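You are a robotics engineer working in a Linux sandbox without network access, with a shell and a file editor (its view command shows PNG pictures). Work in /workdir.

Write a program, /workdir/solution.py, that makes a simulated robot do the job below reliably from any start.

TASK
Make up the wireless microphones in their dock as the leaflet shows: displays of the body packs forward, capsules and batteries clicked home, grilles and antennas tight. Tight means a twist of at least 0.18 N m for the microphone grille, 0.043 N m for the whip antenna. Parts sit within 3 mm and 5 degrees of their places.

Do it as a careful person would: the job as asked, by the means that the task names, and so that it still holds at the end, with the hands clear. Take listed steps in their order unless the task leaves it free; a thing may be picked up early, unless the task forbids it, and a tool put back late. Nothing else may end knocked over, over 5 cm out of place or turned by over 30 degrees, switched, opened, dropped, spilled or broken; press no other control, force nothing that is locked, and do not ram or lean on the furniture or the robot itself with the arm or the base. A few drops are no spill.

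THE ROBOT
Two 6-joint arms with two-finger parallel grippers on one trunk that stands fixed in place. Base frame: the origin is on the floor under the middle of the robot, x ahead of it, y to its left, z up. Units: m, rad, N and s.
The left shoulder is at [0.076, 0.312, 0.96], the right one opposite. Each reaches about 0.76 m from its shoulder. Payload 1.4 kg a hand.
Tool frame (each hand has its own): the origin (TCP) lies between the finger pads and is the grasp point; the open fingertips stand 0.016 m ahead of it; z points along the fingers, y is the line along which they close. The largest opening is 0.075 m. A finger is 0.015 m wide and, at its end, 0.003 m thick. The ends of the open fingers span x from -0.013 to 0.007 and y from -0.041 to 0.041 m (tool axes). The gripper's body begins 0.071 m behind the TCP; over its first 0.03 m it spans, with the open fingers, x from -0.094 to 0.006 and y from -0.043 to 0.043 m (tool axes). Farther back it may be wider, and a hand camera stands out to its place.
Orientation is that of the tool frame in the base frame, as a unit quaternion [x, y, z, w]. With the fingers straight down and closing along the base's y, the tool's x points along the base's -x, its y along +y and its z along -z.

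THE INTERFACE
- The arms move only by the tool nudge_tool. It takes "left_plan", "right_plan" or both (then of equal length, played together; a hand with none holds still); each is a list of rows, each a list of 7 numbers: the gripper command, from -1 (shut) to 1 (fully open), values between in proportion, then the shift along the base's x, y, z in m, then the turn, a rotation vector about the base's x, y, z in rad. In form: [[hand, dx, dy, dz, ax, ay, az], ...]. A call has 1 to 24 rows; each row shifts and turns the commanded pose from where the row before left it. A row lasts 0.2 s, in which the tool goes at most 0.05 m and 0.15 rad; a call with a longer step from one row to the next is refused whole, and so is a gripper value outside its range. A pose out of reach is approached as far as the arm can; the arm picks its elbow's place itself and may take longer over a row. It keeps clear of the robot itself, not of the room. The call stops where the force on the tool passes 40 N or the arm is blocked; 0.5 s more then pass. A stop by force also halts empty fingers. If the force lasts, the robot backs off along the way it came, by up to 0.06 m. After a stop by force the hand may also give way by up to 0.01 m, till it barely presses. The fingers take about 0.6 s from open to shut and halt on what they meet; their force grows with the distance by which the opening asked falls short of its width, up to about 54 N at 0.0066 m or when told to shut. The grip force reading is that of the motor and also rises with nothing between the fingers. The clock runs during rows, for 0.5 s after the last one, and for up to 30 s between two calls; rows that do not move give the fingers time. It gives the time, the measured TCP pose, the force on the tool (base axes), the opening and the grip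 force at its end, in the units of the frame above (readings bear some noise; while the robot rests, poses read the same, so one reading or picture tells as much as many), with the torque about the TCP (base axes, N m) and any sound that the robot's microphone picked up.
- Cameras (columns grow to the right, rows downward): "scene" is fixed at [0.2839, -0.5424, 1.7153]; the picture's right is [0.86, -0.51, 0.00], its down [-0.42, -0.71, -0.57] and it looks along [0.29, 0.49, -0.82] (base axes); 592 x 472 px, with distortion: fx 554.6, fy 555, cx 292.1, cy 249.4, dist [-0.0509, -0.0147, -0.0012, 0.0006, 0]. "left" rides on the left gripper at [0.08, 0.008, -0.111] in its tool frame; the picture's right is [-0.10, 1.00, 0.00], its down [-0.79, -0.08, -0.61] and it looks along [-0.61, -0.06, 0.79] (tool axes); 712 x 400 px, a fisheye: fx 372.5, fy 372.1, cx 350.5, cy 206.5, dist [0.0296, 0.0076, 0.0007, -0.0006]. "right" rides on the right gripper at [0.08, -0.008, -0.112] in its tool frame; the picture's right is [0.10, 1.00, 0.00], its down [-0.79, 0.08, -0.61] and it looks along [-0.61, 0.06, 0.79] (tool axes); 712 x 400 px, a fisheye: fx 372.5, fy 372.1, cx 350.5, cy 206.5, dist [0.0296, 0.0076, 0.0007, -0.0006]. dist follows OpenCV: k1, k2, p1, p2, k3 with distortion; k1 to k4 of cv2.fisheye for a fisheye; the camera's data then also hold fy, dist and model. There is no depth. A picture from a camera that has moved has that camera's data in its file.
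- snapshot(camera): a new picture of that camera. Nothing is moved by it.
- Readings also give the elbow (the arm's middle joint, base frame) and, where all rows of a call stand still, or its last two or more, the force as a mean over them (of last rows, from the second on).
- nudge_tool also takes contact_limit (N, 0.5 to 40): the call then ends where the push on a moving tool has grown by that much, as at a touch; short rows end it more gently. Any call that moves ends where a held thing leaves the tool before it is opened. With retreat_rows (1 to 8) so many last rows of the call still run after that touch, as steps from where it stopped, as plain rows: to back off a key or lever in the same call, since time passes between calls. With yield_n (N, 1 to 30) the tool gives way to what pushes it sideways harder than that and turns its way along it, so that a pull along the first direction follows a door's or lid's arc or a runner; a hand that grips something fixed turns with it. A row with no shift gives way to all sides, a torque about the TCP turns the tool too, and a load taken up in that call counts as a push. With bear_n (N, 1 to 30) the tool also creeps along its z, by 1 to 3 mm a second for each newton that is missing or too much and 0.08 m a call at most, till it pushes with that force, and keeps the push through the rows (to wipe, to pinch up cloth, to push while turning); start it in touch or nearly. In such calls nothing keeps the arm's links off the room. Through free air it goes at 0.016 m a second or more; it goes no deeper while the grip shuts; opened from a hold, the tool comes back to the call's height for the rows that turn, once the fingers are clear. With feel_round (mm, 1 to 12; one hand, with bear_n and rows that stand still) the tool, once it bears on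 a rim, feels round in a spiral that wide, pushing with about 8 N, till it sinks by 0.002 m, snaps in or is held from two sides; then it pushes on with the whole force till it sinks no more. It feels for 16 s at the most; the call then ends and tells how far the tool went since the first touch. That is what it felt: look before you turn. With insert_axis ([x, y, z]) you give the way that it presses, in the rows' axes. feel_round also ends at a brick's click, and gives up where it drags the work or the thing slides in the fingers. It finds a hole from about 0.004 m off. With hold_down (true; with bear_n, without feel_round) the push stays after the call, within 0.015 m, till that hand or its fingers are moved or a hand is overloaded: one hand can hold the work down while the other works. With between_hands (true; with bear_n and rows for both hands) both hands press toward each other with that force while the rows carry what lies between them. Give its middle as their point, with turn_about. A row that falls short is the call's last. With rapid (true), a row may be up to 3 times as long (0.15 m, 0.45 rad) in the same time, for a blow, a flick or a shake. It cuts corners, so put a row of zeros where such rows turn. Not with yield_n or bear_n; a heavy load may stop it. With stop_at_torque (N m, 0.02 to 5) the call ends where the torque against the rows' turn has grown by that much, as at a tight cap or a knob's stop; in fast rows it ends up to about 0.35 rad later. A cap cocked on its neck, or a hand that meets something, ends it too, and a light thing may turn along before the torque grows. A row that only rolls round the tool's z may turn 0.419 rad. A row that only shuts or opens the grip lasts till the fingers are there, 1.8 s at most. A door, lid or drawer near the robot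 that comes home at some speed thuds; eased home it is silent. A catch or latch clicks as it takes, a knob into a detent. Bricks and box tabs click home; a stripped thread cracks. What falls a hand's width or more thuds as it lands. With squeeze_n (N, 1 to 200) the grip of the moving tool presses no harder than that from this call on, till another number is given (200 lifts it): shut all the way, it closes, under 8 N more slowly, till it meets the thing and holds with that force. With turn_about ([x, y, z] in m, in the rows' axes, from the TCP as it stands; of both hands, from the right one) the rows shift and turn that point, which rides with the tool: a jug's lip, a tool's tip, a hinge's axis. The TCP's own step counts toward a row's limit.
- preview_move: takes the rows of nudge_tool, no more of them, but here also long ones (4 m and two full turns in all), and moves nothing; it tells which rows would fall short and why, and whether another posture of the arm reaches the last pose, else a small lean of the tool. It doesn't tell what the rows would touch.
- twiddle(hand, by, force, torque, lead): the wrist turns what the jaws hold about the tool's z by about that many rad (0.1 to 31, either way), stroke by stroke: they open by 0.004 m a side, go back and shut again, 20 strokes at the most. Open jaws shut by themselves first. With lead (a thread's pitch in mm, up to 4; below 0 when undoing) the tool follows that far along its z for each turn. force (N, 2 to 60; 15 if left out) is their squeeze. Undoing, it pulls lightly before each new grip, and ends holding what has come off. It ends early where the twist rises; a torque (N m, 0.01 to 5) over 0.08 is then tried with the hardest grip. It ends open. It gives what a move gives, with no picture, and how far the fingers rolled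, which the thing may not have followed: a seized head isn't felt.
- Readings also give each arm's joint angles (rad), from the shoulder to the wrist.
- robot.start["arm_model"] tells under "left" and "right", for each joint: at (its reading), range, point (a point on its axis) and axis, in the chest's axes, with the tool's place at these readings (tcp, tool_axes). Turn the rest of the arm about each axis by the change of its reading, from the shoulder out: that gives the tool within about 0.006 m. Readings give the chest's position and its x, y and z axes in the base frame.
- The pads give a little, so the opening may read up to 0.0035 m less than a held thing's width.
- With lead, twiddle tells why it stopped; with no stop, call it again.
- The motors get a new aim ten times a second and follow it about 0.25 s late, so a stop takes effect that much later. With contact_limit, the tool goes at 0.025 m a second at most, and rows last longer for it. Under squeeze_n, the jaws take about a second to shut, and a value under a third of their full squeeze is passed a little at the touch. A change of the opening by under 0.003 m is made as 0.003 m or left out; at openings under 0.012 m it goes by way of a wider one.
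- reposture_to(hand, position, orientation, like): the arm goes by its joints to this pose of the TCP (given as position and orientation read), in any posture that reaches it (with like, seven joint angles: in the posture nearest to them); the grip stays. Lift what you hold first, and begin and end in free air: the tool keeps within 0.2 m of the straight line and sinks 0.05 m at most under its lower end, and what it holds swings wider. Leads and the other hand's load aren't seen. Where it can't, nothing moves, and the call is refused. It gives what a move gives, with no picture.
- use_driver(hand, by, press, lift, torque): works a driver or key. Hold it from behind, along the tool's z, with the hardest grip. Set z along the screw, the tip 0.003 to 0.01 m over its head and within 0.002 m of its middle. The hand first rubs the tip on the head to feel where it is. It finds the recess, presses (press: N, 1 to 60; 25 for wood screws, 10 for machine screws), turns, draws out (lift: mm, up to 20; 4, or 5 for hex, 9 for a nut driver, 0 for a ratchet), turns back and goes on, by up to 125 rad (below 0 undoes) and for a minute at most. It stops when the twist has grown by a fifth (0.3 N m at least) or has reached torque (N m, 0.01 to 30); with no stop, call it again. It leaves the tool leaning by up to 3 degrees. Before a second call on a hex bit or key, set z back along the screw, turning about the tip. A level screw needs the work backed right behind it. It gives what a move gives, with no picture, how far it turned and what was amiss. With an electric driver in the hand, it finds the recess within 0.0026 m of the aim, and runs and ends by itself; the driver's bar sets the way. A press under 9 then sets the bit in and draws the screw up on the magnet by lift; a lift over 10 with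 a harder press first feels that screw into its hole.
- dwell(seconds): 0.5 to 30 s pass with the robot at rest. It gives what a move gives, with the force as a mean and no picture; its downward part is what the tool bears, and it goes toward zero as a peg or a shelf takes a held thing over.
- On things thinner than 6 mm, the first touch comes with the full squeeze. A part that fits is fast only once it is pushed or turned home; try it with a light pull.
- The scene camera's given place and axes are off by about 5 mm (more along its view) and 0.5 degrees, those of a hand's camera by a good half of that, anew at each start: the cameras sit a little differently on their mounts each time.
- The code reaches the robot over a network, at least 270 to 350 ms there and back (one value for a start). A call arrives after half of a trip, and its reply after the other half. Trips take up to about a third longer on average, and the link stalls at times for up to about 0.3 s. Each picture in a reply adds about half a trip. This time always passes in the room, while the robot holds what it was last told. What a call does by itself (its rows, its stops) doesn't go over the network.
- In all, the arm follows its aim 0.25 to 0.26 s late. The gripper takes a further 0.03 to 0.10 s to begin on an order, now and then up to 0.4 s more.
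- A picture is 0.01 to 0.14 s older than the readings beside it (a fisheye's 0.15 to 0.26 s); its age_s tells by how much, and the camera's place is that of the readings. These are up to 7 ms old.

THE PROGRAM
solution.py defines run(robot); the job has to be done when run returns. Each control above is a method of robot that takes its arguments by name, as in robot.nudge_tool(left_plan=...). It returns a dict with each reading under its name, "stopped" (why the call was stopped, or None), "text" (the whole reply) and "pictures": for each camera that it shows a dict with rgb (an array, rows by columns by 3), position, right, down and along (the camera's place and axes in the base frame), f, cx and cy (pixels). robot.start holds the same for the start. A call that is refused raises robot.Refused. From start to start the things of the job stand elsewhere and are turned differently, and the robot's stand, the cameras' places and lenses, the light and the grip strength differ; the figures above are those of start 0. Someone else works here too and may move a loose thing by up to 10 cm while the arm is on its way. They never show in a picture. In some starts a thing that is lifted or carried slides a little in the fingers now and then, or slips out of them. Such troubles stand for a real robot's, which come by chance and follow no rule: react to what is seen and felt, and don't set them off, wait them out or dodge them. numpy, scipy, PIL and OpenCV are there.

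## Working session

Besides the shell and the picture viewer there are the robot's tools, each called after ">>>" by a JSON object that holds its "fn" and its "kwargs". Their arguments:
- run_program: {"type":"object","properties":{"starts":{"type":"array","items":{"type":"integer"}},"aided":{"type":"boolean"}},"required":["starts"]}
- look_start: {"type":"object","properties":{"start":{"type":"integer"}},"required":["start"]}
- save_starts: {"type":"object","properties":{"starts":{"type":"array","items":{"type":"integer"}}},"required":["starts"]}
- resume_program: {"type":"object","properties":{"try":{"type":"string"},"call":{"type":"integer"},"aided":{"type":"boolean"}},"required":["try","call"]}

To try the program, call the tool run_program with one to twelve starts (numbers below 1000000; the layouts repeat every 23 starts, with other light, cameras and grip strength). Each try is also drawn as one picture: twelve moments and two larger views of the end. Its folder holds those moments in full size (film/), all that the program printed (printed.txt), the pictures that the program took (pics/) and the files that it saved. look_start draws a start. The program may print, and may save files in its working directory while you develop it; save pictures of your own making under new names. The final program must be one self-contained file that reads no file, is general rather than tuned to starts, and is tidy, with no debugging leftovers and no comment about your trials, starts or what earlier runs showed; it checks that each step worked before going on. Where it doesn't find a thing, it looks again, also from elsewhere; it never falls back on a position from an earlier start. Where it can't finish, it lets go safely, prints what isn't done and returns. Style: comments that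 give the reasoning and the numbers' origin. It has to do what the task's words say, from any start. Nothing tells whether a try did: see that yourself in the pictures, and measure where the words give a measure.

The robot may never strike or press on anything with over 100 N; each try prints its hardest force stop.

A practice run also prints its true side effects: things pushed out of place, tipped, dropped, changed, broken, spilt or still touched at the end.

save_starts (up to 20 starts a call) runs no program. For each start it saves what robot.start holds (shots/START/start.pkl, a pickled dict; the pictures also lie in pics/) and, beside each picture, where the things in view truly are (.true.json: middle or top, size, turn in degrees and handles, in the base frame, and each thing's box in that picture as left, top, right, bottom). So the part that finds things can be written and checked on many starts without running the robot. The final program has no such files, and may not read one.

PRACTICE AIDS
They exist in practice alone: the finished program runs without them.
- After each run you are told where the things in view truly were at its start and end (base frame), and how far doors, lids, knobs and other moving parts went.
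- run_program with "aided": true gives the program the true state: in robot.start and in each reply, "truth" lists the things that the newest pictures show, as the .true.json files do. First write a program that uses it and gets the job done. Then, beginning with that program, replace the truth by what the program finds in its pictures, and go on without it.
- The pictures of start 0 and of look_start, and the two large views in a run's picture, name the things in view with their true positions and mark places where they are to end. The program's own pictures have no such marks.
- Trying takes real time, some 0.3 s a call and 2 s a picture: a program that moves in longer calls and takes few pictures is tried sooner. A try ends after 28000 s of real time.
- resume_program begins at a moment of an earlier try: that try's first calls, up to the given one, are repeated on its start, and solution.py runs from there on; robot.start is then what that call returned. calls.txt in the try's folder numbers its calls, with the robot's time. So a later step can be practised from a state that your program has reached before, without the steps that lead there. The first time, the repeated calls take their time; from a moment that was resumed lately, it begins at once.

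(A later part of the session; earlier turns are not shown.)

View /workdir/view/a.png

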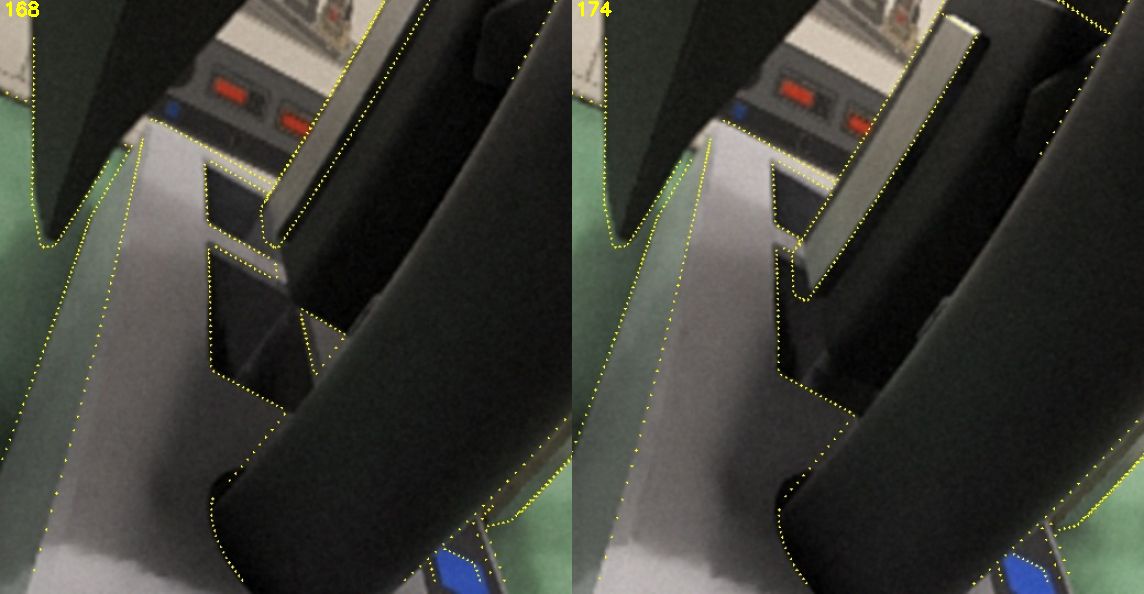

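```bash
cd /workdir && export OPENBLAS_NUM_THREADS=1 PYTHONPATH=$PYTHONPATH:dev; python3 dev/ovs.py 057_start162 3 1.2 170,60,540,400 170 171 174 177 182 185; cp view/a.png view/b.png;  python3 dev/ovs.py 057_start164 3 1.2 170,60,540,400 198 199 201; python3 dev/t63.py 057_start162 beige 169 170 171 173 174 175 176 177 181 182 184 185 187 188 | sed -E 's/dock.*beige pack/ /; s/hands.*//'
```

```text
169 right   [ 364.6 -158.7  742. ] 119.8 true ([0.36, -0.158, 0.787], 120.0) 
170 left   [ 364.  -159.7  742.2] 122.2 true ([0.36, -0.158, 0.787], 120.0) 
171 left   [ 364.  -159.7  742.2] 122.2 true ([0.36, -0.158, 0.787], 120.0) 
173 right   [ 363.9 -158.9  742.2] 120.7 true ([0.36, -0.158, 0.787], 120.0) 
174 left   [340.6 -88.  774. ] -166.6 true ([0.36, -0.158, 0.787], 120.0) 
175 scene   [ 363.2 -160.2  742. ] 120.4 true ([0.36, -0.158, 0.787], 120.0) 
176 right   [ 363.6 -158.9  742. ] 119.4 true ([0.36, -0.158, 0.787], 120.0) 
177 left   [ 364.  -159.7  742.1] 121.8 true ([0.36, -0.158, 0.787], 120.0) 
181 right   [ 369.6 -163.2  742. ] 119.0 true ([0.366, -0.162, 0.787], 120.0) 
182 left   [ 365.6 -156.3  742.2] -60.3 true ([0.366, -0.162, 0.787], 120.0) 
184 right   [ 369.9 -162.8  741.9] 119.4 true ([0.366, -0.162, 0.787], 120.0) 
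185 left   [ 365.3 -156.1  742.1] -60.5 true ([0.366, -0.162, 0.787], 120.0) 
187 right   [ 369. -165.  742.] 120.8 true ([0.366, -0.162, 0.787], 120.0) 
188 left   [ 369.2 -164.4  742. ] 119.9 true ([0.366, -0.162, 0.787], 120.0) 
```

View /workdir/view/b.png

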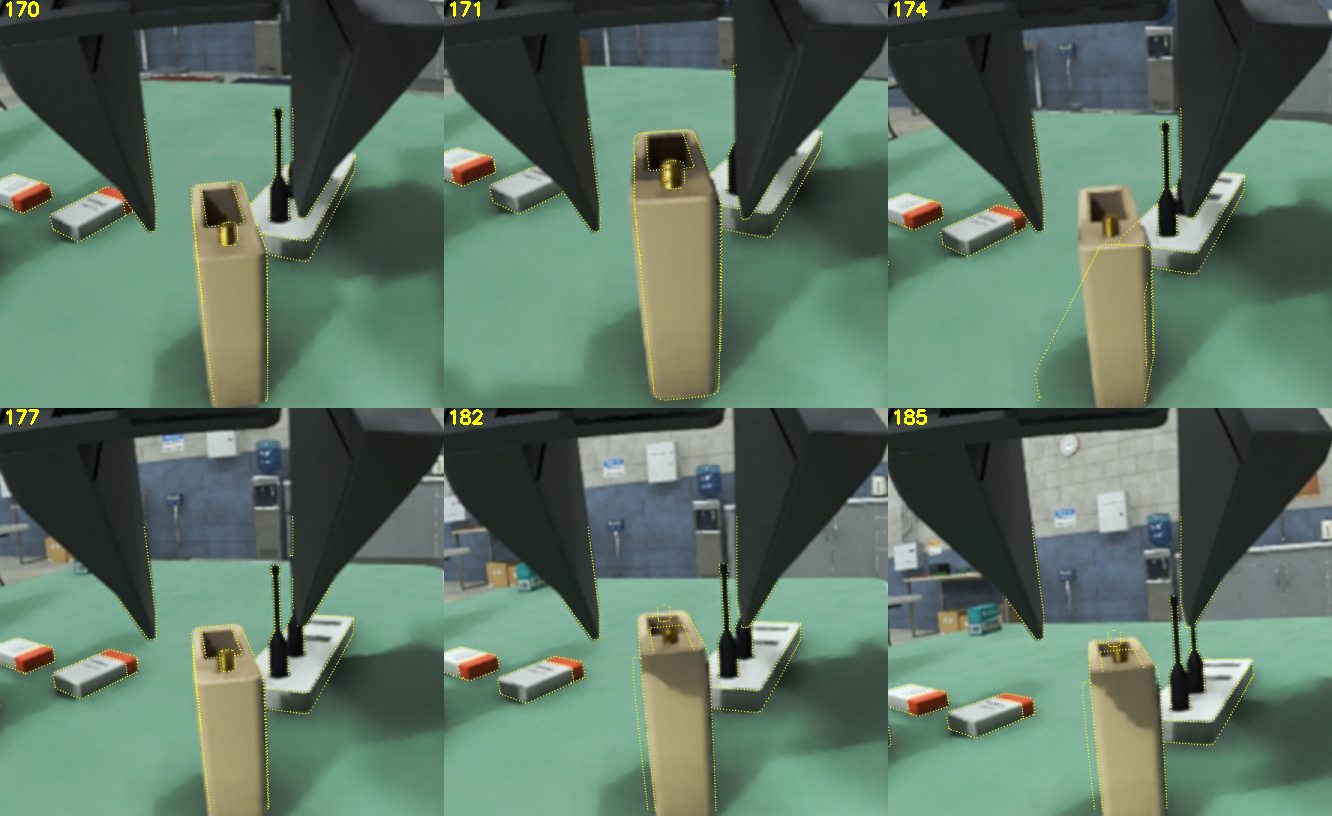

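View /workdir/view/a.png

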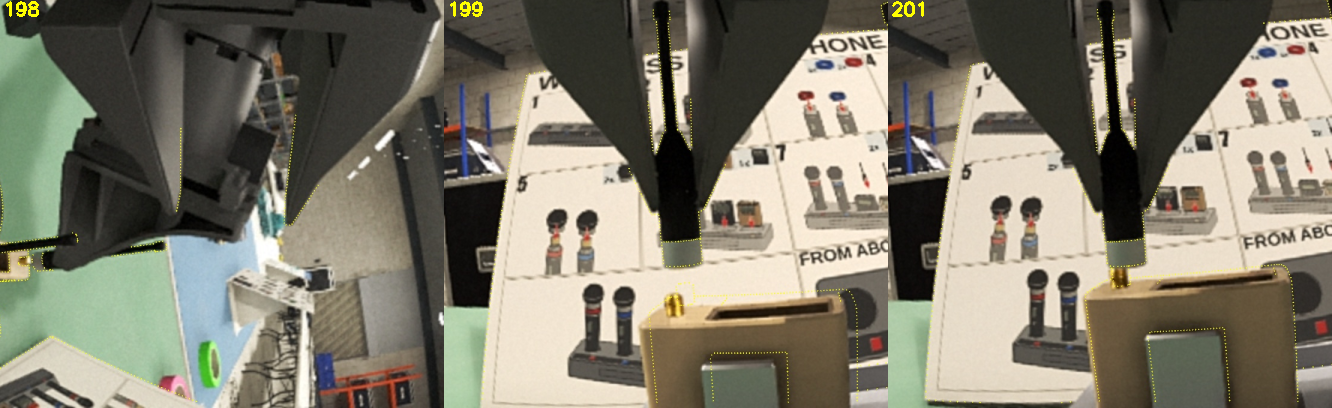

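```bash
cd /workdir && sed -n 134,315p src/e_sight.py | grep -v '^$' | sed -n '1,62p;92,170p'; sed -n 354,408p src/e_sight.py | grep -v '^$'
```

```text
            seen.update(self.fit(view, camera, self.find(canvas, camera, doubted, seen)))
        return {thing: seen[thing] for thing in self.things if thing in seen}
    def align(self, canvas, camera, things):
        """Fit the estimate to a picture; gives None if that can't be used.
        Where most edges are missed, the hand may be farther from its readings than was allowed for. That is tried too.
        """
        estimate, arm, trials = self.estimate, camera.parent, []
        x, cov = estimate.x, estimate.cov
        for doubt in (0, 1, 2) if arm else (0,):
            estimate.x, estimate.cov = x.copy(), cov.copy()
            canvas.view.T = camera.T
            if doubt:
                estimate.loosen(arm.play, doubt * spread_of(2.5, 0.8))
            usable = self.register(canvas, camera, things)
            seen = self.fit(canvas.view, camera, things + self.fingers.get(arm, [])) if usable else None
            length, share = np.array([(20, 0.7 * usable)] + [seen[t] for t in things if usable and not t.rides_on(arm or camera)]).T
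            trials.append((np.average(share, weights=length) - 0.08 * bool(doubt), seen, estimate.x, estimate.cov))
            if trials[-1][0] > 0.6:
                break
        _, seen, estimate.x, estimate.cov = max(trials, key=lambda trial: trial[0])
        if len(trials) > 1: print('   align', np.array([t[0] for t in trials]) * 100, estimate.x[arm.play] * 1e3)  # DEV
        canvas.view.T = camera.T
        return seen
    def pin(self, view, camera, thing, pixel, noise):
        """Take it that a thing's middle is seen at this pixel."""
        view.T = camera.T
        H = view.rates(thing.middle[None])[0] @ (thing.rates() - camera.rates())
        self.estimate.observe(H, H @ self.estimate.x + pixel - view.project(thing.middle), [noise] * 2)
        view.T = camera.T
    def register(self, canvas, camera, things):
        """Where the picture may be off by more than edges can bridge, first bring the things onto their colours.
        Such errors are mostly the camera's, so they shift all things together in a few ways. These are searched.
        Gives whether the picture can be used: one that shows only scraps of what is known would fit anywhere.
        """
        view, seeing = canvas.view, camera.rates()
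        things = [t for t in things if not t.rides_on(camera.parent or camera) and view.shows(view.project(t.middle))]
        if not things:
            return True
        values, vectors = np.linalg.eigh(self.estimate.cov)
        twists = [(t.rates() - seeing) @ vectors * np.sqrt(np.maximum(values, 0)) for t in things]
        middles = np.array([t.middle for t in things])
        ways, sizes, modes = np.linalg.svd(np.vstack(view.rates(middles) @ twists), full_matrices=False)
        doubt = np.median(np.linalg.norm((ways * sizes).reshape(len(things), -1), axis=1))  # pixels
        if doubt < 7:
            return True
        self.hide_robot(canvas, camera)
        dabs = [[a[0] for a in canvas.dabs(t.shape, t.T[None], 60)[:3]] + [swatches(t.shape)[3][:60]] for t in things]
        points, area, distance, tints = map(np.concatenate, zip(*dabs))
        pixels, owner = view.project(points), np.repeat(np.arange(len(things)), 60)
        shifts = view.rates(points) @ (twists @ modes[:6].T)[owner]
        area *= render(view.eye, unit(points - view.eye), [(t.shape, t.T) for t in things])[2] == owner
        # Small things pin a picture as well as large ones do.
        area /= np.sqrt(np.bincount(owner, area) + 50)[owner]
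        mottled = np.array([t.shape.mottled for t in things])[owner]
        def rate(tries):
            at, in_picture = canvas.under(pixels + np.einsum('ndk,...k->...nd', shifts, tries))
            shown = area * in_picture * (distance < canvas.depth[at])
            return shown * canvas.gain(at, misfit(canvas.tints[at], tints), mottled), shown
        tries, best = self.rng.normal(size=(1500, shifts.shape[2])), None
        for step in (0.5, 0.3, 0.15, 0.08, 0.04):
            order = np.argsort(0.5 * np.sum(tries ** 2, 1) - in_batches(lambda some: rate(some)[0].sum(1), 100, tries))
            best = tries[order[0]]
                estimate.cov = cov
                break
            estimate.x = start.copy()
            if poor and not retried:
                for thing in poor:
                    thing.shake(2.5)
            else:
                screens += [(f.shape, f.T) for f in wrong]
                frames = [f for f in frames if f not in wrong]
            retried = True
        view.T = camera.T
        return seen
    def chart(self, canvas):
        """Note the cells of the table that show its colour."""
        at, in_picture = canvas.under(canvas.view.project(CELLS))
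        green = (in_picture & (canvas.table[at] < 4)).astype(np.uint8)
        self.searched |= cv2.morphologyEx(green, cv2.MORPH_OPEN, np.ones((3, 3))) > 0
        self.bare |= self.searched
    def hide_robot(self, canvas, camera):
        if canvas.depth.min() > 0:
            for arm in self.arms:
                own = arm.camera is camera
                hand = [canvas.covered(*body)[0] for body in arm.bodies()]
                links = [canvas.within(centre, radius + 0.01) for centre, radius in zip(*arm.balls())]
                canvas.blank(np.concatenate(hand + links[11 * own:]), 8)
            canvas.blank(canvas.covered(TRUNK, np.eye(4))[0], 6)
    def guesses(self, canvas, thing, outline):
        """Likely poses of a thing, as (odds, pose, parent). One that isn't lost is sought only round its place."""
        shape, near = thing.shape, np.inf if thing in self.lost else thing.shape.radius
        def allowed(xy):
            reached = reach_to(xy) < REACH + 0.5 * (shape is LEAFLET)
            return reached & inside(outline, xy, -0.05) & (np.linalg.norm(xy - thing.middle[:2], axis=1) < near)
        # Antennas come in their holder, and only batteries come on any of their faces.
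        rests = RESTS.get(shape, [UPRIGHT]) + FALLS.get(shape, []) * (thing.fell or shape is BATTERY)
        guesses = [(1.0 if rest is rests[0] else 0.8, T, None) for rest in rests if thing.fell or shape is not ANTENNA
                   for T in canvas.search(shape, rest, allowed, self.rng)]
        for holder in self.all(HOLDER) if shape is ANTENNA else []:
            holes = holder.T @ ANTENNA_HOLES
            guesses += [(1.5, T, holder) for T in holes[allowed(holes[:, :2, 3])]]
        return guesses
    def offers(self, canvas, thing, guesses):
        """The guesses that the colours bear out, with their evidence."""
        shape, offers = thing.shape, []
        ratings = canvas.rate(shape, np.reshape([T for _, T, _ in guesses], (-1, 4, 4)))
        for (odds, T, parent), rating in zip(guesses, map(Rating._make, zip(*ratings))):
            # Much of the tall leaflet stands against the floor, where nothing can be told.
            if (rating.shown > (0.25 if shape is LEAFLET else 0.5) and rating.match > (0.45 if shape.mottled else 0.6)
                    and rating.evidence > max(0.2 * rating.size, 10)):
                offers.append((odds * rating.evidence, odds, T, parent))
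        return sorted(offers, key=lambda offer: -offer[0])
    def polish(self, canvas, thing, offers):
        """Of these offers, turned and slid, the one whose edges and colours agree best: (pose, parent) or None.
        The pose that the thing has had so far competes too, and has to be clearly beaten.
        """
        shape, screens, trials = thing.shape, self.screens(canvas.view, [thing]), []
        def attempt(odds, T, parent):
            play = spread_of(0.4, 0.7) if parent else RESTING * 4 + np.array([1, 1, 0, 0, 0, 0]) * 0.02 * shape.radius
            T, _, agreed = fit_alone(canvas.view, shape, T, play, screens)
            trials.append((odds * agreed * canvas.rate(shape, T[None]).evidence[0], odds, T, parent, agreed))
        for _, odds, T, parent in offers:
            middle = place(T, shape.centre)
            upright = shape in ROUND and T[2, 2] ** 2 > 0.9
            for angle in [0] if upright else [0, np.pi] + [k * np.pi + a for k in (0, 1) for a in (-0.4, 0.4)] * (shape not in ROUND):
                attempt(odds, shift(middle) @ rot_z(angle) @ shift(-middle) @ T, parent)
        if thing in self.things:
            attempt(1.1 * offers[0][1], thing.T, thing.parent)
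        # Long edges agree however far a thing is slid along them.
        _, odds, T, parent, _ = max(trials, key=lambda trial: trial[0])
        if shape in (DOCK, HOLDER, HANDLE):
            for step in (-0.3, -0.17, -0.08, 0.08, 0.17, 0.3):
                attempt(odds, shift(step * shape.radius * unit(T[:3, shape.size.argmax()] * [1, 1, 0])) @ T, parent)
        thing.loosen(0.3 * thing.slide, thing.pivot)
        return self.fit(view, arm.camera, [t for t in self.things if self.in_view(view, t)] + self.fingers[arm]).get(thing, (0, 0))[1]
    def find(self, canvas, camera, doubted, seen):
        """Look for lost and doubted things. Gives those that got a new pose.
        The thing with most evidence goes first and takes its pixels from the others.
        """
        view, outline, found = canvas.view, CELLS[self.bare][:, :2], []
        self.hide_robot(canvas, camera)
        canvas.keep_to(outline)
        for thing in self.things:
            if thing not in doubted:
                canvas.paint(thing.shape, thing.T)
        for thing in list(doubted):
            rating = canvas.rate(thing.shape, thing.T[None])
            if rating.shown > 0.5 and (rating.bare > 0.5 or (rating.shown > 0.85 and seen[thing][1] < 0.4)):
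                doubted.remove(thing)
                self.forget(thing)
            # A part of a long thing would fit as well farther along it.
            elif rating.shown < (0.85 if thing.shape is DOCK or (thing.shape in LARGE and seen[thing][1] > 0.6) else 0.5):
                doubted.remove(thing)
                canvas.paint(thing.shape, thing.T)
                if rating.bare > 0.12 and rating.size > 1000:
                    print('   bare', thing.name, rating)  # DEV
                    thing.grain = np.inf
        for large in (True, False):
            sought = {t: self.guesses(canvas, t, outline) for t in doubted + self.lost if (t.shape in LARGE) == large}
            while sought := {t: guesses for t, guesses in sought.items() if guesses}:
                offers = {t: self.offers(canvas, t, guesses) for t, guesses in sought.items()}
                thing = max(offers, key=lambda t: offers[t][0][0] if offers[t] else 0)
                if not offers[thing]:
                    break
                best = [offer for offer in offers[thing][:3] if offer[0] > 0.7 * offers[thing][0][0]]
                result = self.polish(canvas, thing, best)
                if result is None:
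                    sought[thing] = [guess for guess in sought[thing] if not any(guess[1] is offer[2] for offer in best)]
                    continue
                if not (thing in doubted and seen[thing][1] > 0.6
                        and same_pose(thing.shape, result[0], thing.T, MM + 2 * view.grain(thing.middle))):
                    self.settle(view, camera, thing, *result)
                    found.append(thing)
                whole = thing.shape not in LARGE or canvas.rate(thing.shape, thing.T[None]).shown > 0.85
                thing.grain = view.grain(thing.middle) if whole and steep(view, thing) else np.inf
                canvas.paint(thing.shape, thing.T)
                del sought[thing]
        return found
    def settle(self, view, camera, thing, T, parent):
        if thing in self.lost:
            self.lost.remove(thing)
            self.things.append(thing)
        if parent:
            thing.rest_on(parent, inverse(parent.T) @ T, spread_of(0.4, 0.7), np.zeros(3))
        else:
```

```bash
cd /workdir
grep -n "^class Edges" src/c_vision.py; sed -n '/^class Edges/,/^class Estimate/p' src/c_vision.py | grep -v '^$' | head -90; sed -n '/prior\[b, b\] += slack/,$p' src/c_vision.py | grep -v '^$'
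```

```text
104:class Edges:
class Edges:
    """Points on the visible edges of some of the bodies, with the change of colour expected across each."""
    def __init__(self, view, bodies, wanted, spacing):
        ends, owner, trust = [np.zeros((0, 2, 3))], [], []
        for index in wanted:
            shape, T = bodies[index]
            eye = (view.eye - T[:3, 3]) @ T[:3, :3]
            for solid in shape.solids:
                if solid.trust:
                    ends.append(place(T, solid.outline(eye)))
                    owner += [index] * len(ends[-1])
                    trust += [solid.trust] * len(ends[-1])
        ends, owner, trust = np.vstack(ends), np.array(owner, int), np.array(trust)
        length = np.linalg.norm(np.diff(view.project(ends), axis=1)[:, 0], axis=1) / spacing
        count = np.clip(np.floor(length + np.arange(len(length)) * 0.618 % 1), 0, 80).astype(int)
        edge = np.repeat(np.arange(len(count)), count)
        part = (np.arange(len(edge)) - np.repeat(np.cumsum(count) - count, count) + 0.5) / count[edge]
        points = ends[edge, 0] + (ends[edge, 1] - ends[edge, 0]) * part[:, None]
        inside = view.shows(view.project(points))
        points, edge = points[inside], edge[inside]
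        pixels, owner = view.project(points), owner[edge]
        along = unit(view.project(points + 1e-4 * unit(ends[edge, 1] - ends[edge, 0])) - pixels)
        normals = np.c_[-along[:, 1], along[:, 0]]
        beside = pixels + np.array([1.2, -1.2, 3, -3])[:, None, None] * normals
        depth, colour, seen = (a.reshape(4, len(points), *a.shape[1:]) for a in render(view.eye, view.rays(beside), bodies))
        own = np.linalg.norm(points - view.eye, axis=1)
        hidden = ((depth < own - 2 * MM) & (seen != owner)).any(0) | (depth[:2].max(0) < own - 3 * MM)
        change = colour[0] - colour[1]
        unknown = np.isnan(change[:, 0])
        change = np.nan_to_num(change)
        contrast = np.linalg.norm(change, axis=1)
        # An edge within a body that has another close by is easily mistaken for that one.
        crowded = (seen[:2] == owner).all(0) & ~(np.linalg.norm(colour[2:] - colour[:2], axis=2) < 20).all(0)
        keep = ~hidden & ~crowded & ((contrast > 22) | unknown) & (seen[:2] == owner).any(0)
        self.weight = (trust[edge] * np.where(unknown, 0.4, np.minimum(contrast / 70, 1)))[keep]
        self.owner, self.normals, self.change = owner[keep], normals[keep], unit(change)[keep]
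        self.local = points[keep]
        for index in np.unique(self.owner):
            self.local[self.owner == index] = place(inverse(bodies[index][1]), self.local[self.owner == index])
    def points(self, bodies):
        T = np.array([T for _, T in bodies])[self.owner]
        return np.einsum('nij,nj->ni', T[:, :3, :3], self.local) + T[:, :3, 3]
    def search(self, view, pixels, reach):
        """The three best steps of the expected colour across each edge: offsets in pixels, and strengths up to 1."""
        at = np.arange(-np.ceil(reach.max()) - 1.5, np.ceil(reach.max()) + 1.6, 0.5)
        profile = view.colours(pixels[:, None] + at[:, None] * self.normals[:, None])
        slope = profile[:, 2:] - profile[:, :-2]
        size = np.linalg.norm(slope, axis=2)
        agreeing = np.maximum(np.einsum('nsk,nk->ns', slope, self.change), 0) ** 2 / (size + 1e-6)
        score = np.where(self.change.any(1)[:, None], agreeing, size)
        a, b, c = score[:, :-2], score[:, 1:-1], score[:, 2:]
        peak = (b > a) & (b >= c) & (b > 4) & (np.abs(at[2:-2]) <= reach[:, None])
        offset = at[2:-2] + peak * 0.25 * (a - c) / np.minimum(a - 2 * b + c, -1e-6)
        best = np.argsort(-b * peak, axis=1)[:, :3]
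        return np.take_along_axis(offset, best, 1), np.minimum(np.take_along_axis(b * peak, best, 1) / 25, 1)
# ----------------------------------------------------------------------------
# The estimate: one Kalman filter over a tree of frames. Its states are the
# errors of both arms and cameras and the pose of each thing in its parent, so
# a picture of a part in the hand and of its seat sharpens their difference.
# ----------------------------------------------------------------------------
def adjoint(R, origin):
    """Twist (shift at the base's origin, turn) for a shift and turn in axes R about a point."""
    A = np.zeros((6, 6))
    A[:3, :3] = A[3:, 3:] = R
    A[:3, 3:] = np.cross(origin, R.T).T
    return A
class Estimate:
        prior[b, b] += slack @ slack.T
    twist, reach, edges, travel = np.zeros(6 * count), None, None, np.inf
    for final in (False,) * 6 + (True,):
        if travel > 1.5:
            edges, travel = Edges(view, bodies, range(count), 3.0), 0.0
        if not len(edges.owner):
            estimate.x = start
            return cov, np.zeros(count), np.zeros(count)
        points = edges.points(bodies)
        J, pixels = np.einsum('nd,ndk->nk', edges.normals, view.rates(points)), view.project(points)
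        mine = [edges.owner == i for i in range(count)]
        if reach is None:
            doubt = [np.sqrt(np.max(np.sum(J[m] @ prior[b, b] * J[m], 1), initial=0)) for m, b in zip(mine, blocks)]
            reach = np.clip(3 * np.array(doubt), 3.0, 36.0)
        offset, strength = edges.search(view, pixels, reach[edges.owner])
        offset += np.sum(J * twist.reshape(-1, 6)[edges.owner], 1)[:, None]
        before = twist
        # Each edge is drawn softly to its candidates; the softness shrinks as the pose settles.
        for softness in np.geomspace(0.6, 0.2, 6):
            scale = np.maximum(softness * reach, 0.6)[edges.owner, None]
            miss = offset - np.sum(J * twist.reshape(-1, 6)[edges.owner], 1)[:, None]
            share = strength * np.exp(-0.5 * (miss / scale) ** 2)
            share *= edges.weight[:, None] / (share.sum(1, keepdims=True) + 0.1) / (2 * scale) ** 2
            H, pull = np.zeros_like(prior), np.zeros(len(twist))
            for m, b in zip(mine, blocks):
                H[b, b], pull[b] = J[m].T @ (J[m] * share[m].sum(1)[:, None]), J[m].T @ (share * offset)[m].sum(1)
            gain = np.linalg.inv(np.eye(len(twist)) + H @ prior)
            twist = prior @ gain @ pull
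        estimate.x = start + cov @ A.T @ gain @ pull
        own = np.linalg.solve(about, (twist - A @ (estimate.x - start)).reshape(-1, 6, 1))[..., 0]
        bodies = posed()
        step = np.abs(np.sum(J * (twist - before).reshape(-1, 6)[edges.owner], 1)).max()
        travel += step
        if final or (reach.max() <= 3.0 and step < 0.5):
            break
        reach = np.maximum(reach * 0.55, 3.0)
    # From close by it shows that the large things' edges are rounded off by a millimetre.
    rounding = np.array([f.shape.solids[0].creases * MM for f in frames])[edges.owner] / view.grain(points)
    found = ((np.abs(miss) < np.maximum(rounding, 1.2)[:, None]) & (strength > 0.2)).any(1)
    length = np.array([edges.weight[m].sum() for m in mine])
    agreed = np.array([edges.weight[m & found].sum() for m in mine]) / np.maximum(length, 1e-9)
    lever = A @ cov
    cov = cov - lever.T @ gain @ H @ lever
    return (cov + cov.T) / 2, length, agreed
def fit_alone(view, shape, T, play, screens):
    """Fit one shape's edges from a pose on, changing nothing else. Gives its pose, edge length and share found."""
    estimate = Estimate()
    frame = Frame(estimate, None, T, play, shape)
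    _, length, agreed = fit_edges(view, Frame(estimate, None, view.T, np.zeros(6)), [frame], screens)
    return frame.T, length[0], agreed[0]
```

```bash
cd /workdir && export OPENBLAS_NUM_THREADS=1 PYTHONPATH=$PYTHONPATH:dev; grep -n "def body_pack\|def pack" -A12 src/b_shapes.py | cut -c1-170; sed -n '/    def fit(self/,/def chart/p' src/e_sight.py | head -16; cat > dev/t66.py <<'E'
# found (green) / missed (red) edges of a thing: t66.py name RUN:look ..
from st import *
G=present(); globals().update({k:v for k,v in G.items() if k not in('print','__name__')})
SH={s.name:s for s in G.values() if isinstance(s,Shape)}
ims=[]
for a in sys.argv[2:]:
    run,k=a.split(':'); d=pickle.load(open(glob.glob('runs/*%s/ov/%03d.pkl'%(run,int(k)))[-1],'rb'))
    view=View(d['picture'],d['T']); f=iter([FINGERS[1],FINGERS[0],FINGERS[0],FINGERS[1]])
    bodies=[(next(f) if n==FINGERS[0].name else SH[n],T) for n,T in d['bodies']]; i=next(i for i,b in enumerate(bodies) if b[0].name==sys.argv[1])
    T,l,s=fit_alone(view,bodies[i][0],bodies[i][1],spread_of(.5,.5),bodies[:i]+bodies[i+1:]); bodies[i]=(bodies[i][0],T); print(a,round(l),round(s,2))
    e=Edges(view,bodies,[i],3.); p=view.project(e.points(bodies)); o,st=e.search(view,p,np.full(len(p),3.)); ok=((abs(o)<1.3)&(st>.2)).any(1)
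    im=cv2.resize(view.rgb,None,fx=3,fy=3,interpolation=cv2.INTER_CUBIC)
    for u,g,wt in zip((p+.5)*3-.5,ok,e.weight): cv2.circle(im,tuple(np.rint(u).astype(int).tolist()),1+int(wt>.6),(0,255,0) if g else (255,0,0),-1)
    c=(p.max(0)+p.min(0))/2*3; ims.append(cv2.getRectSubPix(im,(440,640),tuple(c.tolist()))[::-1,::-1,::-1])
cv2.imwrite('view/a.png',np.hstack(ims))
E
python3 dev/t66.py 'beige pack' start162:171 start162:182 start164:235
```

```text
161:def body_pack(name, colour, rim):
162-    """The display is on the -y face and the belt clip on the +y face. The display's black `rim` shows only on a pale pack."""
163-    body = [loop(32 - bevel, 12 - bevel, 4.2 - bevel, z, steps=3) for bevel, z in ((0.6, 0), (0, 0.6), (0, 80.8), (1.2, 82))]
164-    return Shape(name, [Solid(np.vstack(body), colour, (4.2, 0)), tube(2.8, 82, 88.4, GOLD, at=(22, 0)),
165-                        patch((-27.5, 9.5), (-7.2, 7.2), 82, np.multiply(colour, 0.4)),
166-                        brick((-21.3 - rim, 21.3 + rim), (-12.1, -12), (57.4 - rim, 74.4 + rim), (122, 138, 108), flat=True),
167-                        brick((-11.1, 11.1), (12, 15.5), (2, 69), (110, 132, 116), trust=0.5, vague=True)])
168-
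169-
170-BLACK_PACK, BEIGE_PACK = body_pack('black pack', (50, 56, 52), 0), body_pack('beige pack', (192, 174, 128), 1.5)
171-
172-# The gripper, in the tool frame. A finger's y counts from its pad.
173-HAND_COLOUR = (38, 38, 38)
    def fit(self, view, camera, frames):
        """Fit the estimate to the picture's edges.

        A thing that fits poorly may have been nudged or caught on a wrong edge, so it gets a second try with
        more play. Whatever still isn't where it should be is left out, and the rest fitted again.
        """
        estimate, seen, retried = self.estimate, {}, False
        start, screens = estimate.x.copy(), self.screens(view, frames)
        while frames:
            cov, length, agreed = fit_edges(view, camera, frames, screens)
            seen.update(zip(frames, zip(length, agreed)))
            poor = [f for f in frames if isinstance(f, Thing) and seen[f][0] > 15 and seen[f][1] < 0.6]
            wrong = [f for f in frames if seen[f][0] > 0 and seen[f][1] < 0.45]
            if not wrong and (retried or not poor):
                estimate.cov = cov
                break
start162:171 268 0.44
start162:182 164 0.58
start164:235 118 0.58
```

View /workdir/view/a.png

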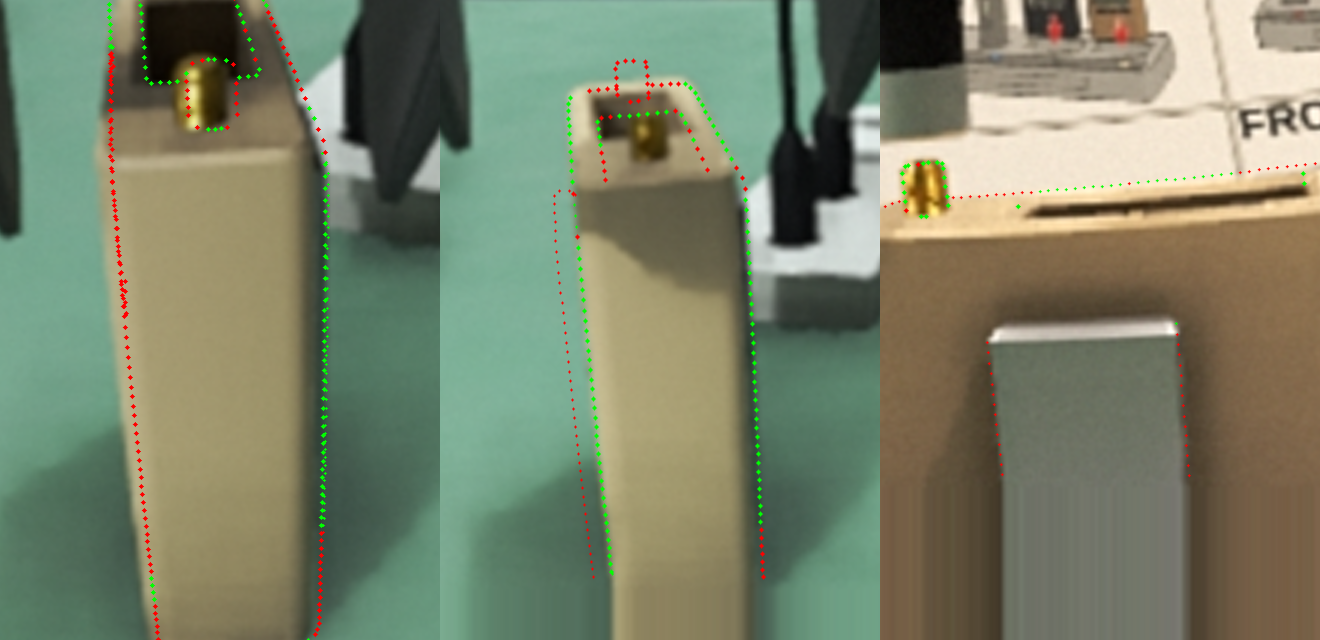

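```bash
cd /workdir && export OPENBLAS_NUM_THREADS=1 PYTHONPATH=$PYTHONPATH:dev
cat > dev/t67.py <<'E'
# edge-fit quality per shape on stored looks: share at pose, chance share, scatter of fits from perturbed starts
from st import *
G=present(); globals().update({k:v for k,v in G.items() if k not in('print','__name__')})
SH={s.name:s for s in G.values() if isinstance(s,Shape)}; rng=np.random.default_rng(0); R={}
fs=sorted(glob.glob('runs/057*/ov/*.pkl'))
for j,fn in enumerate(fs[5::4]):
    d=pickle.load(open(fn,'rb'))
    if d['side']=='scene': continue
    view=View(d['picture'],d['T']); f=iter([FINGERS[1],FINGERS[0],FINGERS[0],FINGERS[1]])
    bodies=[(next(f) if n==FINGERS[0].name else SH[n],T) for n,T in d['bodies']]
    for i,(sh,T) in enumerate(bodies[:-6]):
        m=place(T,sh.centre)
        if sh is LEAFLET or not view.shows(view.project(m)) or np.linalg.norm(m-view.eye)>.25 or (sh is not BEIGE_PACK and (j+i)%6): continue
        rest=bodies[:i]+bodies[i+1:]; T0,l,s=fit_alone(view,sh,T,spread_of(.7,.5),rest)
        if l<15: continue
        side=lambda r:shift(view.T[:3,:2]@unit(rng.normal(size=2))*r)
        px=lambda T:view.project(place(T,sh.centre))
        e=[np.linalg.norm(px(fit_alone(view,sh,side(.0025)@T,spread_of(1.5,.5),rest)[0])-px(T0))*view.grain(m)*1e3 for _ in range(2)]
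        _,cl,c=fit_alone(view,sh,side(.012)@T,spread_of(.7,.5),rest)
        R.setdefault(sh.name,[]).append((s,c,*e))
for n,r in sorted(R.items()):
    r=np.array(r); print('%-11s n%4d share p5 %.2f p20 %.2f med %.2f | chance med %.2f p90 %.2f | conv>0.7mm %.2f'%(n,len(r),*np.percentile(r[:,0],[5,20,50]),*np.percentile(r[:,1],[50,90]),(r[:,2:]>.7).mean()))
E
cp src/c_vision.py /tmp/c_vision_old.py
(timeout 550 python3 dev/t67.py > /tmp/q0.txt 2>&1 &) ; sleep 8; cat > /tmp/e2.py <<'E'
from ed import *
edit('src/c_vision.py',
('''        self.owner, self.normals, self.change = owner[keep], normals[keep], unit(change)[keep]
''','''        self.owner, self.normals = owner[keep], normals[keep]
        # Either side may lie in shade, which about halves its brightness.
        self.changes = unit(np.nan_to_num([change, colour[0] / 2 - colour[1], colour[0] - colour[1] / 2]))[:, keep]
'''),
('''np.maximum(np.einsum('nsk,nk->ns', slope, self.change), 0) ** 2''','''np.maximum(np.einsum('nsk,cnk->cns', slope, self.changes).max(0), 0) ** 2'''),
('''self.change.any(1)''','''self.changes[0].any(1)'''))
E
python3 /tmp/e2.py; timeout 540 python3 dev/t67.py > /tmp/q1.txt 2>&1; cat /tmp/q0.txt; echo; cat /tmp/q1.txt
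```

```text
antenna     n  68 share p5 0.84 p20 0.90 med 0.95 | chance med 0.19 p90 0.57 | conv>0.7mm 0.05
battery     n  14 share p5 0.77 p20 0.85 med 0.92 | chance med 0.12 p90 0.28 | conv>0.7mm 0.04
beige pack  n 112 share p5 0.55 p20 0.63 med 0.76 | chance med 0.20 p90 0.45 | conv>0.7mm 0.01
black pack  n  26 share p5 0.69 p20 0.84 med 0.92 | chance med 0.23 p90 0.51 | conv>0.7mm 0.00
blue ring   n  57 share p5 0.52 p20 0.76 med 0.90 | chance med 0.12 p90 0.39 | conv>0.7mm 0.10
capsule     n  39 share p5 0.65 p20 0.72 med 0.87 | chance med 0.17 p90 0.36 | conv>0.7mm 0.01
dock        n   7 share p5 0.57 p20 0.78 med 0.87 | chance med 0.57 p90 0.80 | conv>0.7mm 0.29
grille      n  53 share p5 0.65 p20 0.75 med 0.83 | chance med 0.21 p90 0.33 | conv>0.7mm 0.06
handle      n  72 share p5 0.74 p20 0.83 med 0.90 | chance med 0.19 p90 0.67 | conv>0.7mm 0.40
holder      n   4 share p5 0.86 p20 0.87 med 0.90 | chance med 0.19 p90 0.49 | conv>0.7mm 0.00
red ring    n  43 share p5 0.60 p20 0.85 med 0.94 | chance med 0.15 p90 0.37 | conv>0.7mm 0.05

antenna     n  68 share p5 0.84 p20 0.91 med 0.96 | chance med 0.20 p90 0.57 | conv>0.7mm 0.04
battery     n  14 share p5 0.90 p20 0.95 med 0.97 | chance med 0.21 p90 0.38 | conv>0.7mm 0.07
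beige pack  n 112 share p5 0.76 p20 0.83 med 0.89 | chance med 0.29 p90 0.53 | conv>0.7mm 0.05
black pack  n  26 share p5 0.74 p20 0.88 med 0.93 | chance med 0.23 p90 0.51 | conv>0.7mm 0.00
blue ring   n  57 share p5 0.81 p20 0.90 med 0.97 | chance med 0.21 p90 0.47 | conv>0.7mm 0.12
capsule     n  39 share p5 0.80 p20 0.87 med 0.93 | chance med 0.19 p90 0.37 | conv>0.7mm 0.01
dock        n   7 share p5 0.83 p20 0.84 med 0.92 | chance med 0.62 p90 0.80 | conv>0.7mm 0.29
grille      n  53 share p5 0.67 p20 0.77 med 0.85 | chance med 0.21 p90 0.36 | conv>0.7mm 0.05
handle      n  72 share p5 0.76 p20 0.86 med 0.92 | chance med 0.19 p90 0.69 | conv>0.7mm 0.37
holder      n   4 share p5 0.96 p20 0.97 med 0.98 | chance med 0.42 p90 0.60 | conv>0.7mm 0.00
red ring    n  43 share p5 0.80 p20 0.92 med 0.97 | chance med 0.22 p90 0.43 | conv>0.7mm 0.06
```

```bash
cd /workdir && export OPENBLAS_NUM_THREADS=1 PYTHONPATH=$PYTHONPATH:dev; cat > /tmp/e3.py <<'E'
from ed import *
edit('src/c_vision.py',
('''        # Either side may lie in shade, which about halves its brightness.
        self.changes = unit(np.nan_to_num([change, colour[0] / 2 - colour[1], colour[0] - colour[1] / 2]))[:, keep]
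''','''        # Less likely, either side lies in shade, which about halves its brightness.
        shaded = np.nan_to_num([colour[0] / 2 - colour[1], colour[0] - colour[1] / 2])
        self.changes = np.array([unit(change), *0.85 * unit(shaded)])[:, keep]
'''),
('''    lever = A @ cov
''','''    agreed = np.interp(agreed, [0.06, 1], [0, 1])  # so much is found anywhere
    lever = A @ cov
'''))
edit('src/e_sight.py',
('''def steep(view, thing):
    return angle_between(view.eye - thing.middle, UP) < 68 * DEG
''','''def telling(view, thing):
    """Whether a picture can tell how a thing lies. It can't at a grazing angle, nor of a pack that is seen edge-on."""
    sight = unit(view.eye - thing.middle)
    return angle_between(sight, UP) < 68 * DEG and (thing.shape not in PACKS or abs(sight @ thing.T[:3, 1]) > 0.2)
'''))
edit('src/b_shapes.py',('BLACK_PACK, BEIGE_PACK = body_pack','PACKS = BLACK_PACK, BEIGE_PACK = body_pack'))
E
python3 /tmp/e3.py; sed -i 's/steep(view/telling(view/; s/, but not at a grazing angle\./, if the view can tell./' src/e_sight.py; sed -i 's/(BLACK_PACK, BEIGE_PACK)/PACKS/' src/i_job.py; grep -n "steep\|PACKS" src/*.py | cut -c1-140; timeout 540 python3 dev/t67.py & python3 dev/t66.py 'beige pack' start162:171 start162:182 start164:235 start164:199; python3 dev/t66.py dock start165:168 start165:269; wait
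```

```text
src/b_shapes.py:170:PACKS = BLACK_PACK, BEIGE_PACK = body_pack('black pack', (50, 56, 52), 0), body_pack('beige pack', (192, 174, 128), 1.5)
src/e_sight.py:30:    return angle_between(sight, UP) < 68 * DEG and (thing.shape not in PACKS or abs(sight @ thing.T[:3, 1]) > 0.2)
src/i_job.py:24:                 for name, shape, (x, y) in zip(channels[2:], PACKS, POCKETS)]
src/i_job.py:55:        for seats in ([later] if seat.shape in PACKS else []) + [[seat]]:
start162:171 225 0.76
start162:182 163 0.62
start164:235 117 0.78
start164:199 117 0.07
start165:168 157 0.79
start165:269 142 0.63
antenna     n  68 share p5 0.83 p20 0.90 med 0.96 | chance med 0.14 p90 0.55 | conv>0.7mm 0.04
battery     n  14 share p5 0.94 p20 0.94 med 0.97 | chance med 0.13 p90 0.29 | conv>0.7mm 0.07
beige pack  n 112 share p5 0.73 p20 0.80 med 0.86 | chance med 0.22 p90 0.49 | conv>0.7mm 0.04
black pack  n  26 share p5 0.70 p20 0.87 med 0.93 | chance med 0.20 p90 0.48 | conv>0.7mm 0.00
blue ring   n  57 share p5 0.71 p20 0.91 med 0.96 | chance med 0.16 p90 0.41 | conv>0.7mm 0.11
capsule     n  39 share p5 0.77 p20 0.85 med 0.91 | chance med 0.14 p90 0.33 | conv>0.7mm 0.01
dock        n   7 share p5 0.80 p20 0.81 med 0.91 | chance med 0.60 p90 0.79 | conv>0.7mm 0.29
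grille      n  53 share p5 0.65 p20 0.75 med 0.84 | chance med 0.16 p90 0.30 | conv>0.7mm 0.06
handle      n  72 share p5 0.75 p20 0.84 med 0.91 | chance med 0.14 p90 0.67 | conv>0.7mm 0.39
holder      n   4 share p5 0.90 p20 0.92 med 0.96 | chance med 0.32 p90 0.55 | conv>0.7mm 0.00
red ring    n  43 share p5 0.80 p20 0.92 med 0.98 | chance med 0.15 p90 0.41 | conv>0.7mm 0.03
```

```bash
cd /workdir && grep -n "reserve" src/*.py | cut -c1-170; grep -n "def follow" -A22 src/d_arm.py | cut -d- -f2- | cut -c1-170; grep -n "def joint_room" -A5 src/*.py | cut -d- -f3- | cut -c1-170
```

```text
src/d_arm.py:100:        self.reserve = 0.0  # room that the robot has been found to want round itself beyond the usual
src/d_arm.py:225:                    self.reserve += 5 * MM
src/d_arm.py:236:                self.reserve += 5 * MM * (not reply['stopped'])
src/e_world.py:57:            thick, theirs = thick + as_read * (0.005 + arm.reserve), arm.partner.frames(partner[0], as_read)
src/i_job.py:178:            arm.reserve = 0
239:    def follow(self, path, speed=1.0, push=None, free=True, rest=0):
        """Go along a path of joint readings. After a move in free air, learn from where it ended."""
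        start = self.q
        self.play_rows(self.rows(path, speed, push) + [[self.grip] + [0.0] * 6] * rest)
        if not free:
            return
        surprise = gap(self.aim, tool_at(self.side, self.q + self.lag.at(self.q, self.lean)))
        if self.aim_unsure:
            self.lose_aim()
            self.aim_unsure = False
        elif np.linalg.norm(surprise[:3]) > (0.028 if self.load else 0.018) or np.linalg.norm(surprise[3:]) > 0.07:
            # Friction, and a load's unknown weight, explain a third of that at most: the arm has met something.
            print('   [%d] surprise' % self.robot.n, surprise * 1e3, 'q', self.q * 100, 'F', self.force)  # DEV
            self.goal, self.aim_unsure = self.q, True
            raise Trouble('the %s arm did not get where it was sent' % self.side)
        else:
            drift = self.lag.learn(self.q, self.lean, self.command - self.q, np.linalg.norm(self.q - start))
            self.aim = moved(self.aim, -drift)
            self.command = self.command - np.linalg.pinv(jacobian(self.side, self.command), 0.005) @ drift

    def give_at(self, point):
        """How a point of the tool shifts for each newton on it, as a matrix."""
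        J = self.jacobian_at(point)
src/a_geometry.py:157:def joint_room(q):
    """How far the nearest joint is from the end of its range."""
    return np.minimum(q - JOINT_LOW, JOINT_HIGH - q).min(-1)


def leaning(heading, tilt):
```

```bash
cd /workdir && grep -n "def rows" -A30 src/d_arm.py | cut -d- -f2- | cut -c1-170
```

```text
177:    def rows(self, path, speed=1.0, push=None):
        """Rows that lead the joints along a path, each commanded ahead by its friction lag.

        `push` is (force, point) or one such for each waypoint: the joints are commanded so far beyond
        the path that their springs add up to just that force there, without a sideways share.
        """
        if joint_room(np.asarray(path)).min() < -0.02:
            raise Trouble('a pose is out of reach of the %s arm' % self.side)
        rows, at, turned_at = [], self.q, self.q.copy()
        threshold = np.array([1.0, 2.0, 3.0, 3.0, 2.0, 3.0]) * MM
        pushes = push if isinstance(push, list) else [push] * len(path)
        for q, push in zip(path, pushes):
            step = gap(tool_at(self.side, q), tool_at(self.side, at))
            count = max(np.linalg.norm(step[:3]) / 0.04, np.linalg.norm(step[3:]) / 0.12, np.abs(q - at).max() / 0.12)
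            for k in np.linspace(0, 1, int(count / speed) + 2)[1:]:
                now = at + k * (q - at)
                flip = (np.abs(now - turned_at) > threshold) & (np.sign(now - turned_at) != self.lean)
                self.lean = np.where(flip, np.sign(now - turned_at), self.lean)
                turned_at = np.where((now - turned_at) * self.lean > 0, now, turned_at)
                spring = 0 if push is None else push[0] @ self.jacobian_at(push[1], now) / STIFFNESS
                rows += self.row_to(now + self.lag.at(now, self.lean) + spring)
            at = q
        self.goal = at
        return rows

    def lose_aim(self):
        """The robot has changed its aim by itself. Take it to be what would hold the arm where it is."""
        self.goal, self.command = self.q, self.q + self.lag.at(self.q, self.lean)
        self.aim, self.aim_unsure = tool_at(self.side, self.command), True
        self.lag.estimate.reset(self.lag.drift, spread_of(2, 0.3))
```

```bash
cd /workdir && export OPENBLAS_NUM_THREADS=1 PYTHONPATH=$PYTHONPATH:dev; cat > /tmp/e4.py <<'E'
from ed import *
edit('src/f_plan.py',
('def widest_swing(world, arm, thing, leant):','def widest_swing(world, arm, thing, leant, margin):'),
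('when the part gives way by `leant`.','when the part gives way by `leant`, with that `margin` left in each joint.'),
('arm.joints(leant @ tools)) < 0.03]','arm.joints(leant @ tools)) < margin]'))
edit('src/h_fitting.py',
('''        swings = [widest_swing(hands.world, arm, thing, self.leant(1)) for arm in hands.world.arms]
''','''        margin = 0.03 * (1 + hands.failures % 4)  # so that a swing that has failed is not chosen again
        swings = [widest_swing(hands.world, arm, thing, self.leant(1), margin) for arm in hands.world.arms]
'''))
edit('src/i_job.py',
('''                if arm.grip == -1 and not arm.load:
''','''                if arm.grip == -1 and not arm.load:
                    self.relax(arm)
'''))
E
python3 /tmp/e4.py; cat > dev/stress.py <<'E'
def run(robot):
    job = Job(Spy(robot)); CAP[0] = 5200
    rng = np.random.default_rng(int(robot.start['left_position'][0] * 1e4)); plain = Hands.travel; met = set()
    def travel(h, arm, q):
        if arm.load and arm.load not in met:
            met.add(arm.load)
            if rng.random() < {ANTENNA: .5, BATTERY: .35, BLACK_PACK: .45, BEIGE_PACK: .45}.get(arm.load.shape, .22) and (route := h.world.route(arm, q)):
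                path = np.vstack([np.linspace(a, b, int(abs(b - a).max() / .03) + 2)[1:] for a, b in zip([arm.goal] + route, route)])
                high = np.nonzero(arm.tool(path)[:, 2, 3] > arm.T[2, 3] + rng.uniform(.02, .08))[0]
                k = min(list(high[:1]) + [int(len(path) * rng.uniform(.15, .55))])
                arm.follow(path[:k + 1]); arm.open_to(min(arm.width + .012, WIDEST)); arm.shut(30)
                print('INJECTED drop of', arm.load.name, tr(h.world, arm.load))
                raise Trouble('(injected)')
        return plain(h, arm, q)
    Hands.travel = travel
    job.work()
    builtins.print('t=%.0f calls=%d looks=%d undone=%s' % (job.world.robot.t, job.world.robot.n, LOOKS[0], [s.name for s in job.seats if not s.done]))
E
dev/build.sh dev/full.py && python3 dev/lint.py; cat dev/fall.sh; (timeout 280 python3 dev/dry.py 12 > /tmp/d10.txt 2>&1 &  timeout 280 python3 dev/dry.py -f0.03 19 > /tmp/d16.txt 2>&1; wait); tail -5 /tmp/d10.txt /tmp/d16.txt | cut -c1-600
```

```text
#!/bin/sh
cd /workdir; export OPENBLAS_NUM_THREADS=1
L=${@:-23 24 25 26 27 28 30 31 32 33 34 50 52 58 59 60 61 62 64 65 66 67 68}; L=$(echo $L | tr ' ' '\n'); A=$(echo "$L" | awk 'NR%2'); B=$(echo "$L" | awk 'NR%2==0')
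python3 dev/fnd.py $A > /tmp/o1 2>&1 & python3 dev/fnd.py $B > /tmp/o2 2>&1; wait; cat /tmp/o1 /tmp/o2 | grep -v "^   register" | sort -n | cut -c1-220tail: option used in invalid context -- 5
```

```bash
cd /workdir && export OPENBLAS_NUM_THREADS=1 PYTHONPATH=$PYTHONPATH:dev; timeout 570 dev/fall.sh 2>&1 | cut -c1-200 | tail -30
```

```text
   align [ 0. -8. -8.] [0. 0. 0. 0. 0. 0.]
   bare leaflet Rating(evidence=array([1801.6]), size=array([19905.3]), shown=array([0.4]), match=array([0.5]), bare=array([0.4]))
23 11s rms 1.0 lost [] off []
24 19s rms 0.6 lost [] off []
25 11s rms 0.7 lost [] off []
26 24s rms 1.2 lost [] off ['capsule 4']
27 16s rms 0.6 lost [] off []
28 10s rms 1.7 lost [] off ['grille 3']
30 10s rms 0.8 lost [] off []
31 11s rms 0.8 lost [] off []
32 30s rms 1.1 lost ['leaflet'] off []
33 18s rms 1.1 lost [] off []
34 11s rms 1.6 lost [] off ['handle 3']
50 13s rms 0.6 lost [] off []
52 14s rms 0.8 lost [] off []
58 14s rms 0.6 lost [] off []
59 13s rms 1.1 lost [] off []
60 14s rms 1.2 lost [] off []
61 11s rms 1.2 lost [] off []
62 11s rms 0.9 lost [] off []
64 12s rms 0.8 lost [] off []
65 11s rms 1.0 lost [] off []
66 13s rms 1.2 lost ['capsule'] off []
67 17s rms 0.9 lost [] off ['beige pack 1 yaw-7', 'black pack 656 yaw+45', 'battery 119']
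68 11s rms 1.1 lost [] off []
```

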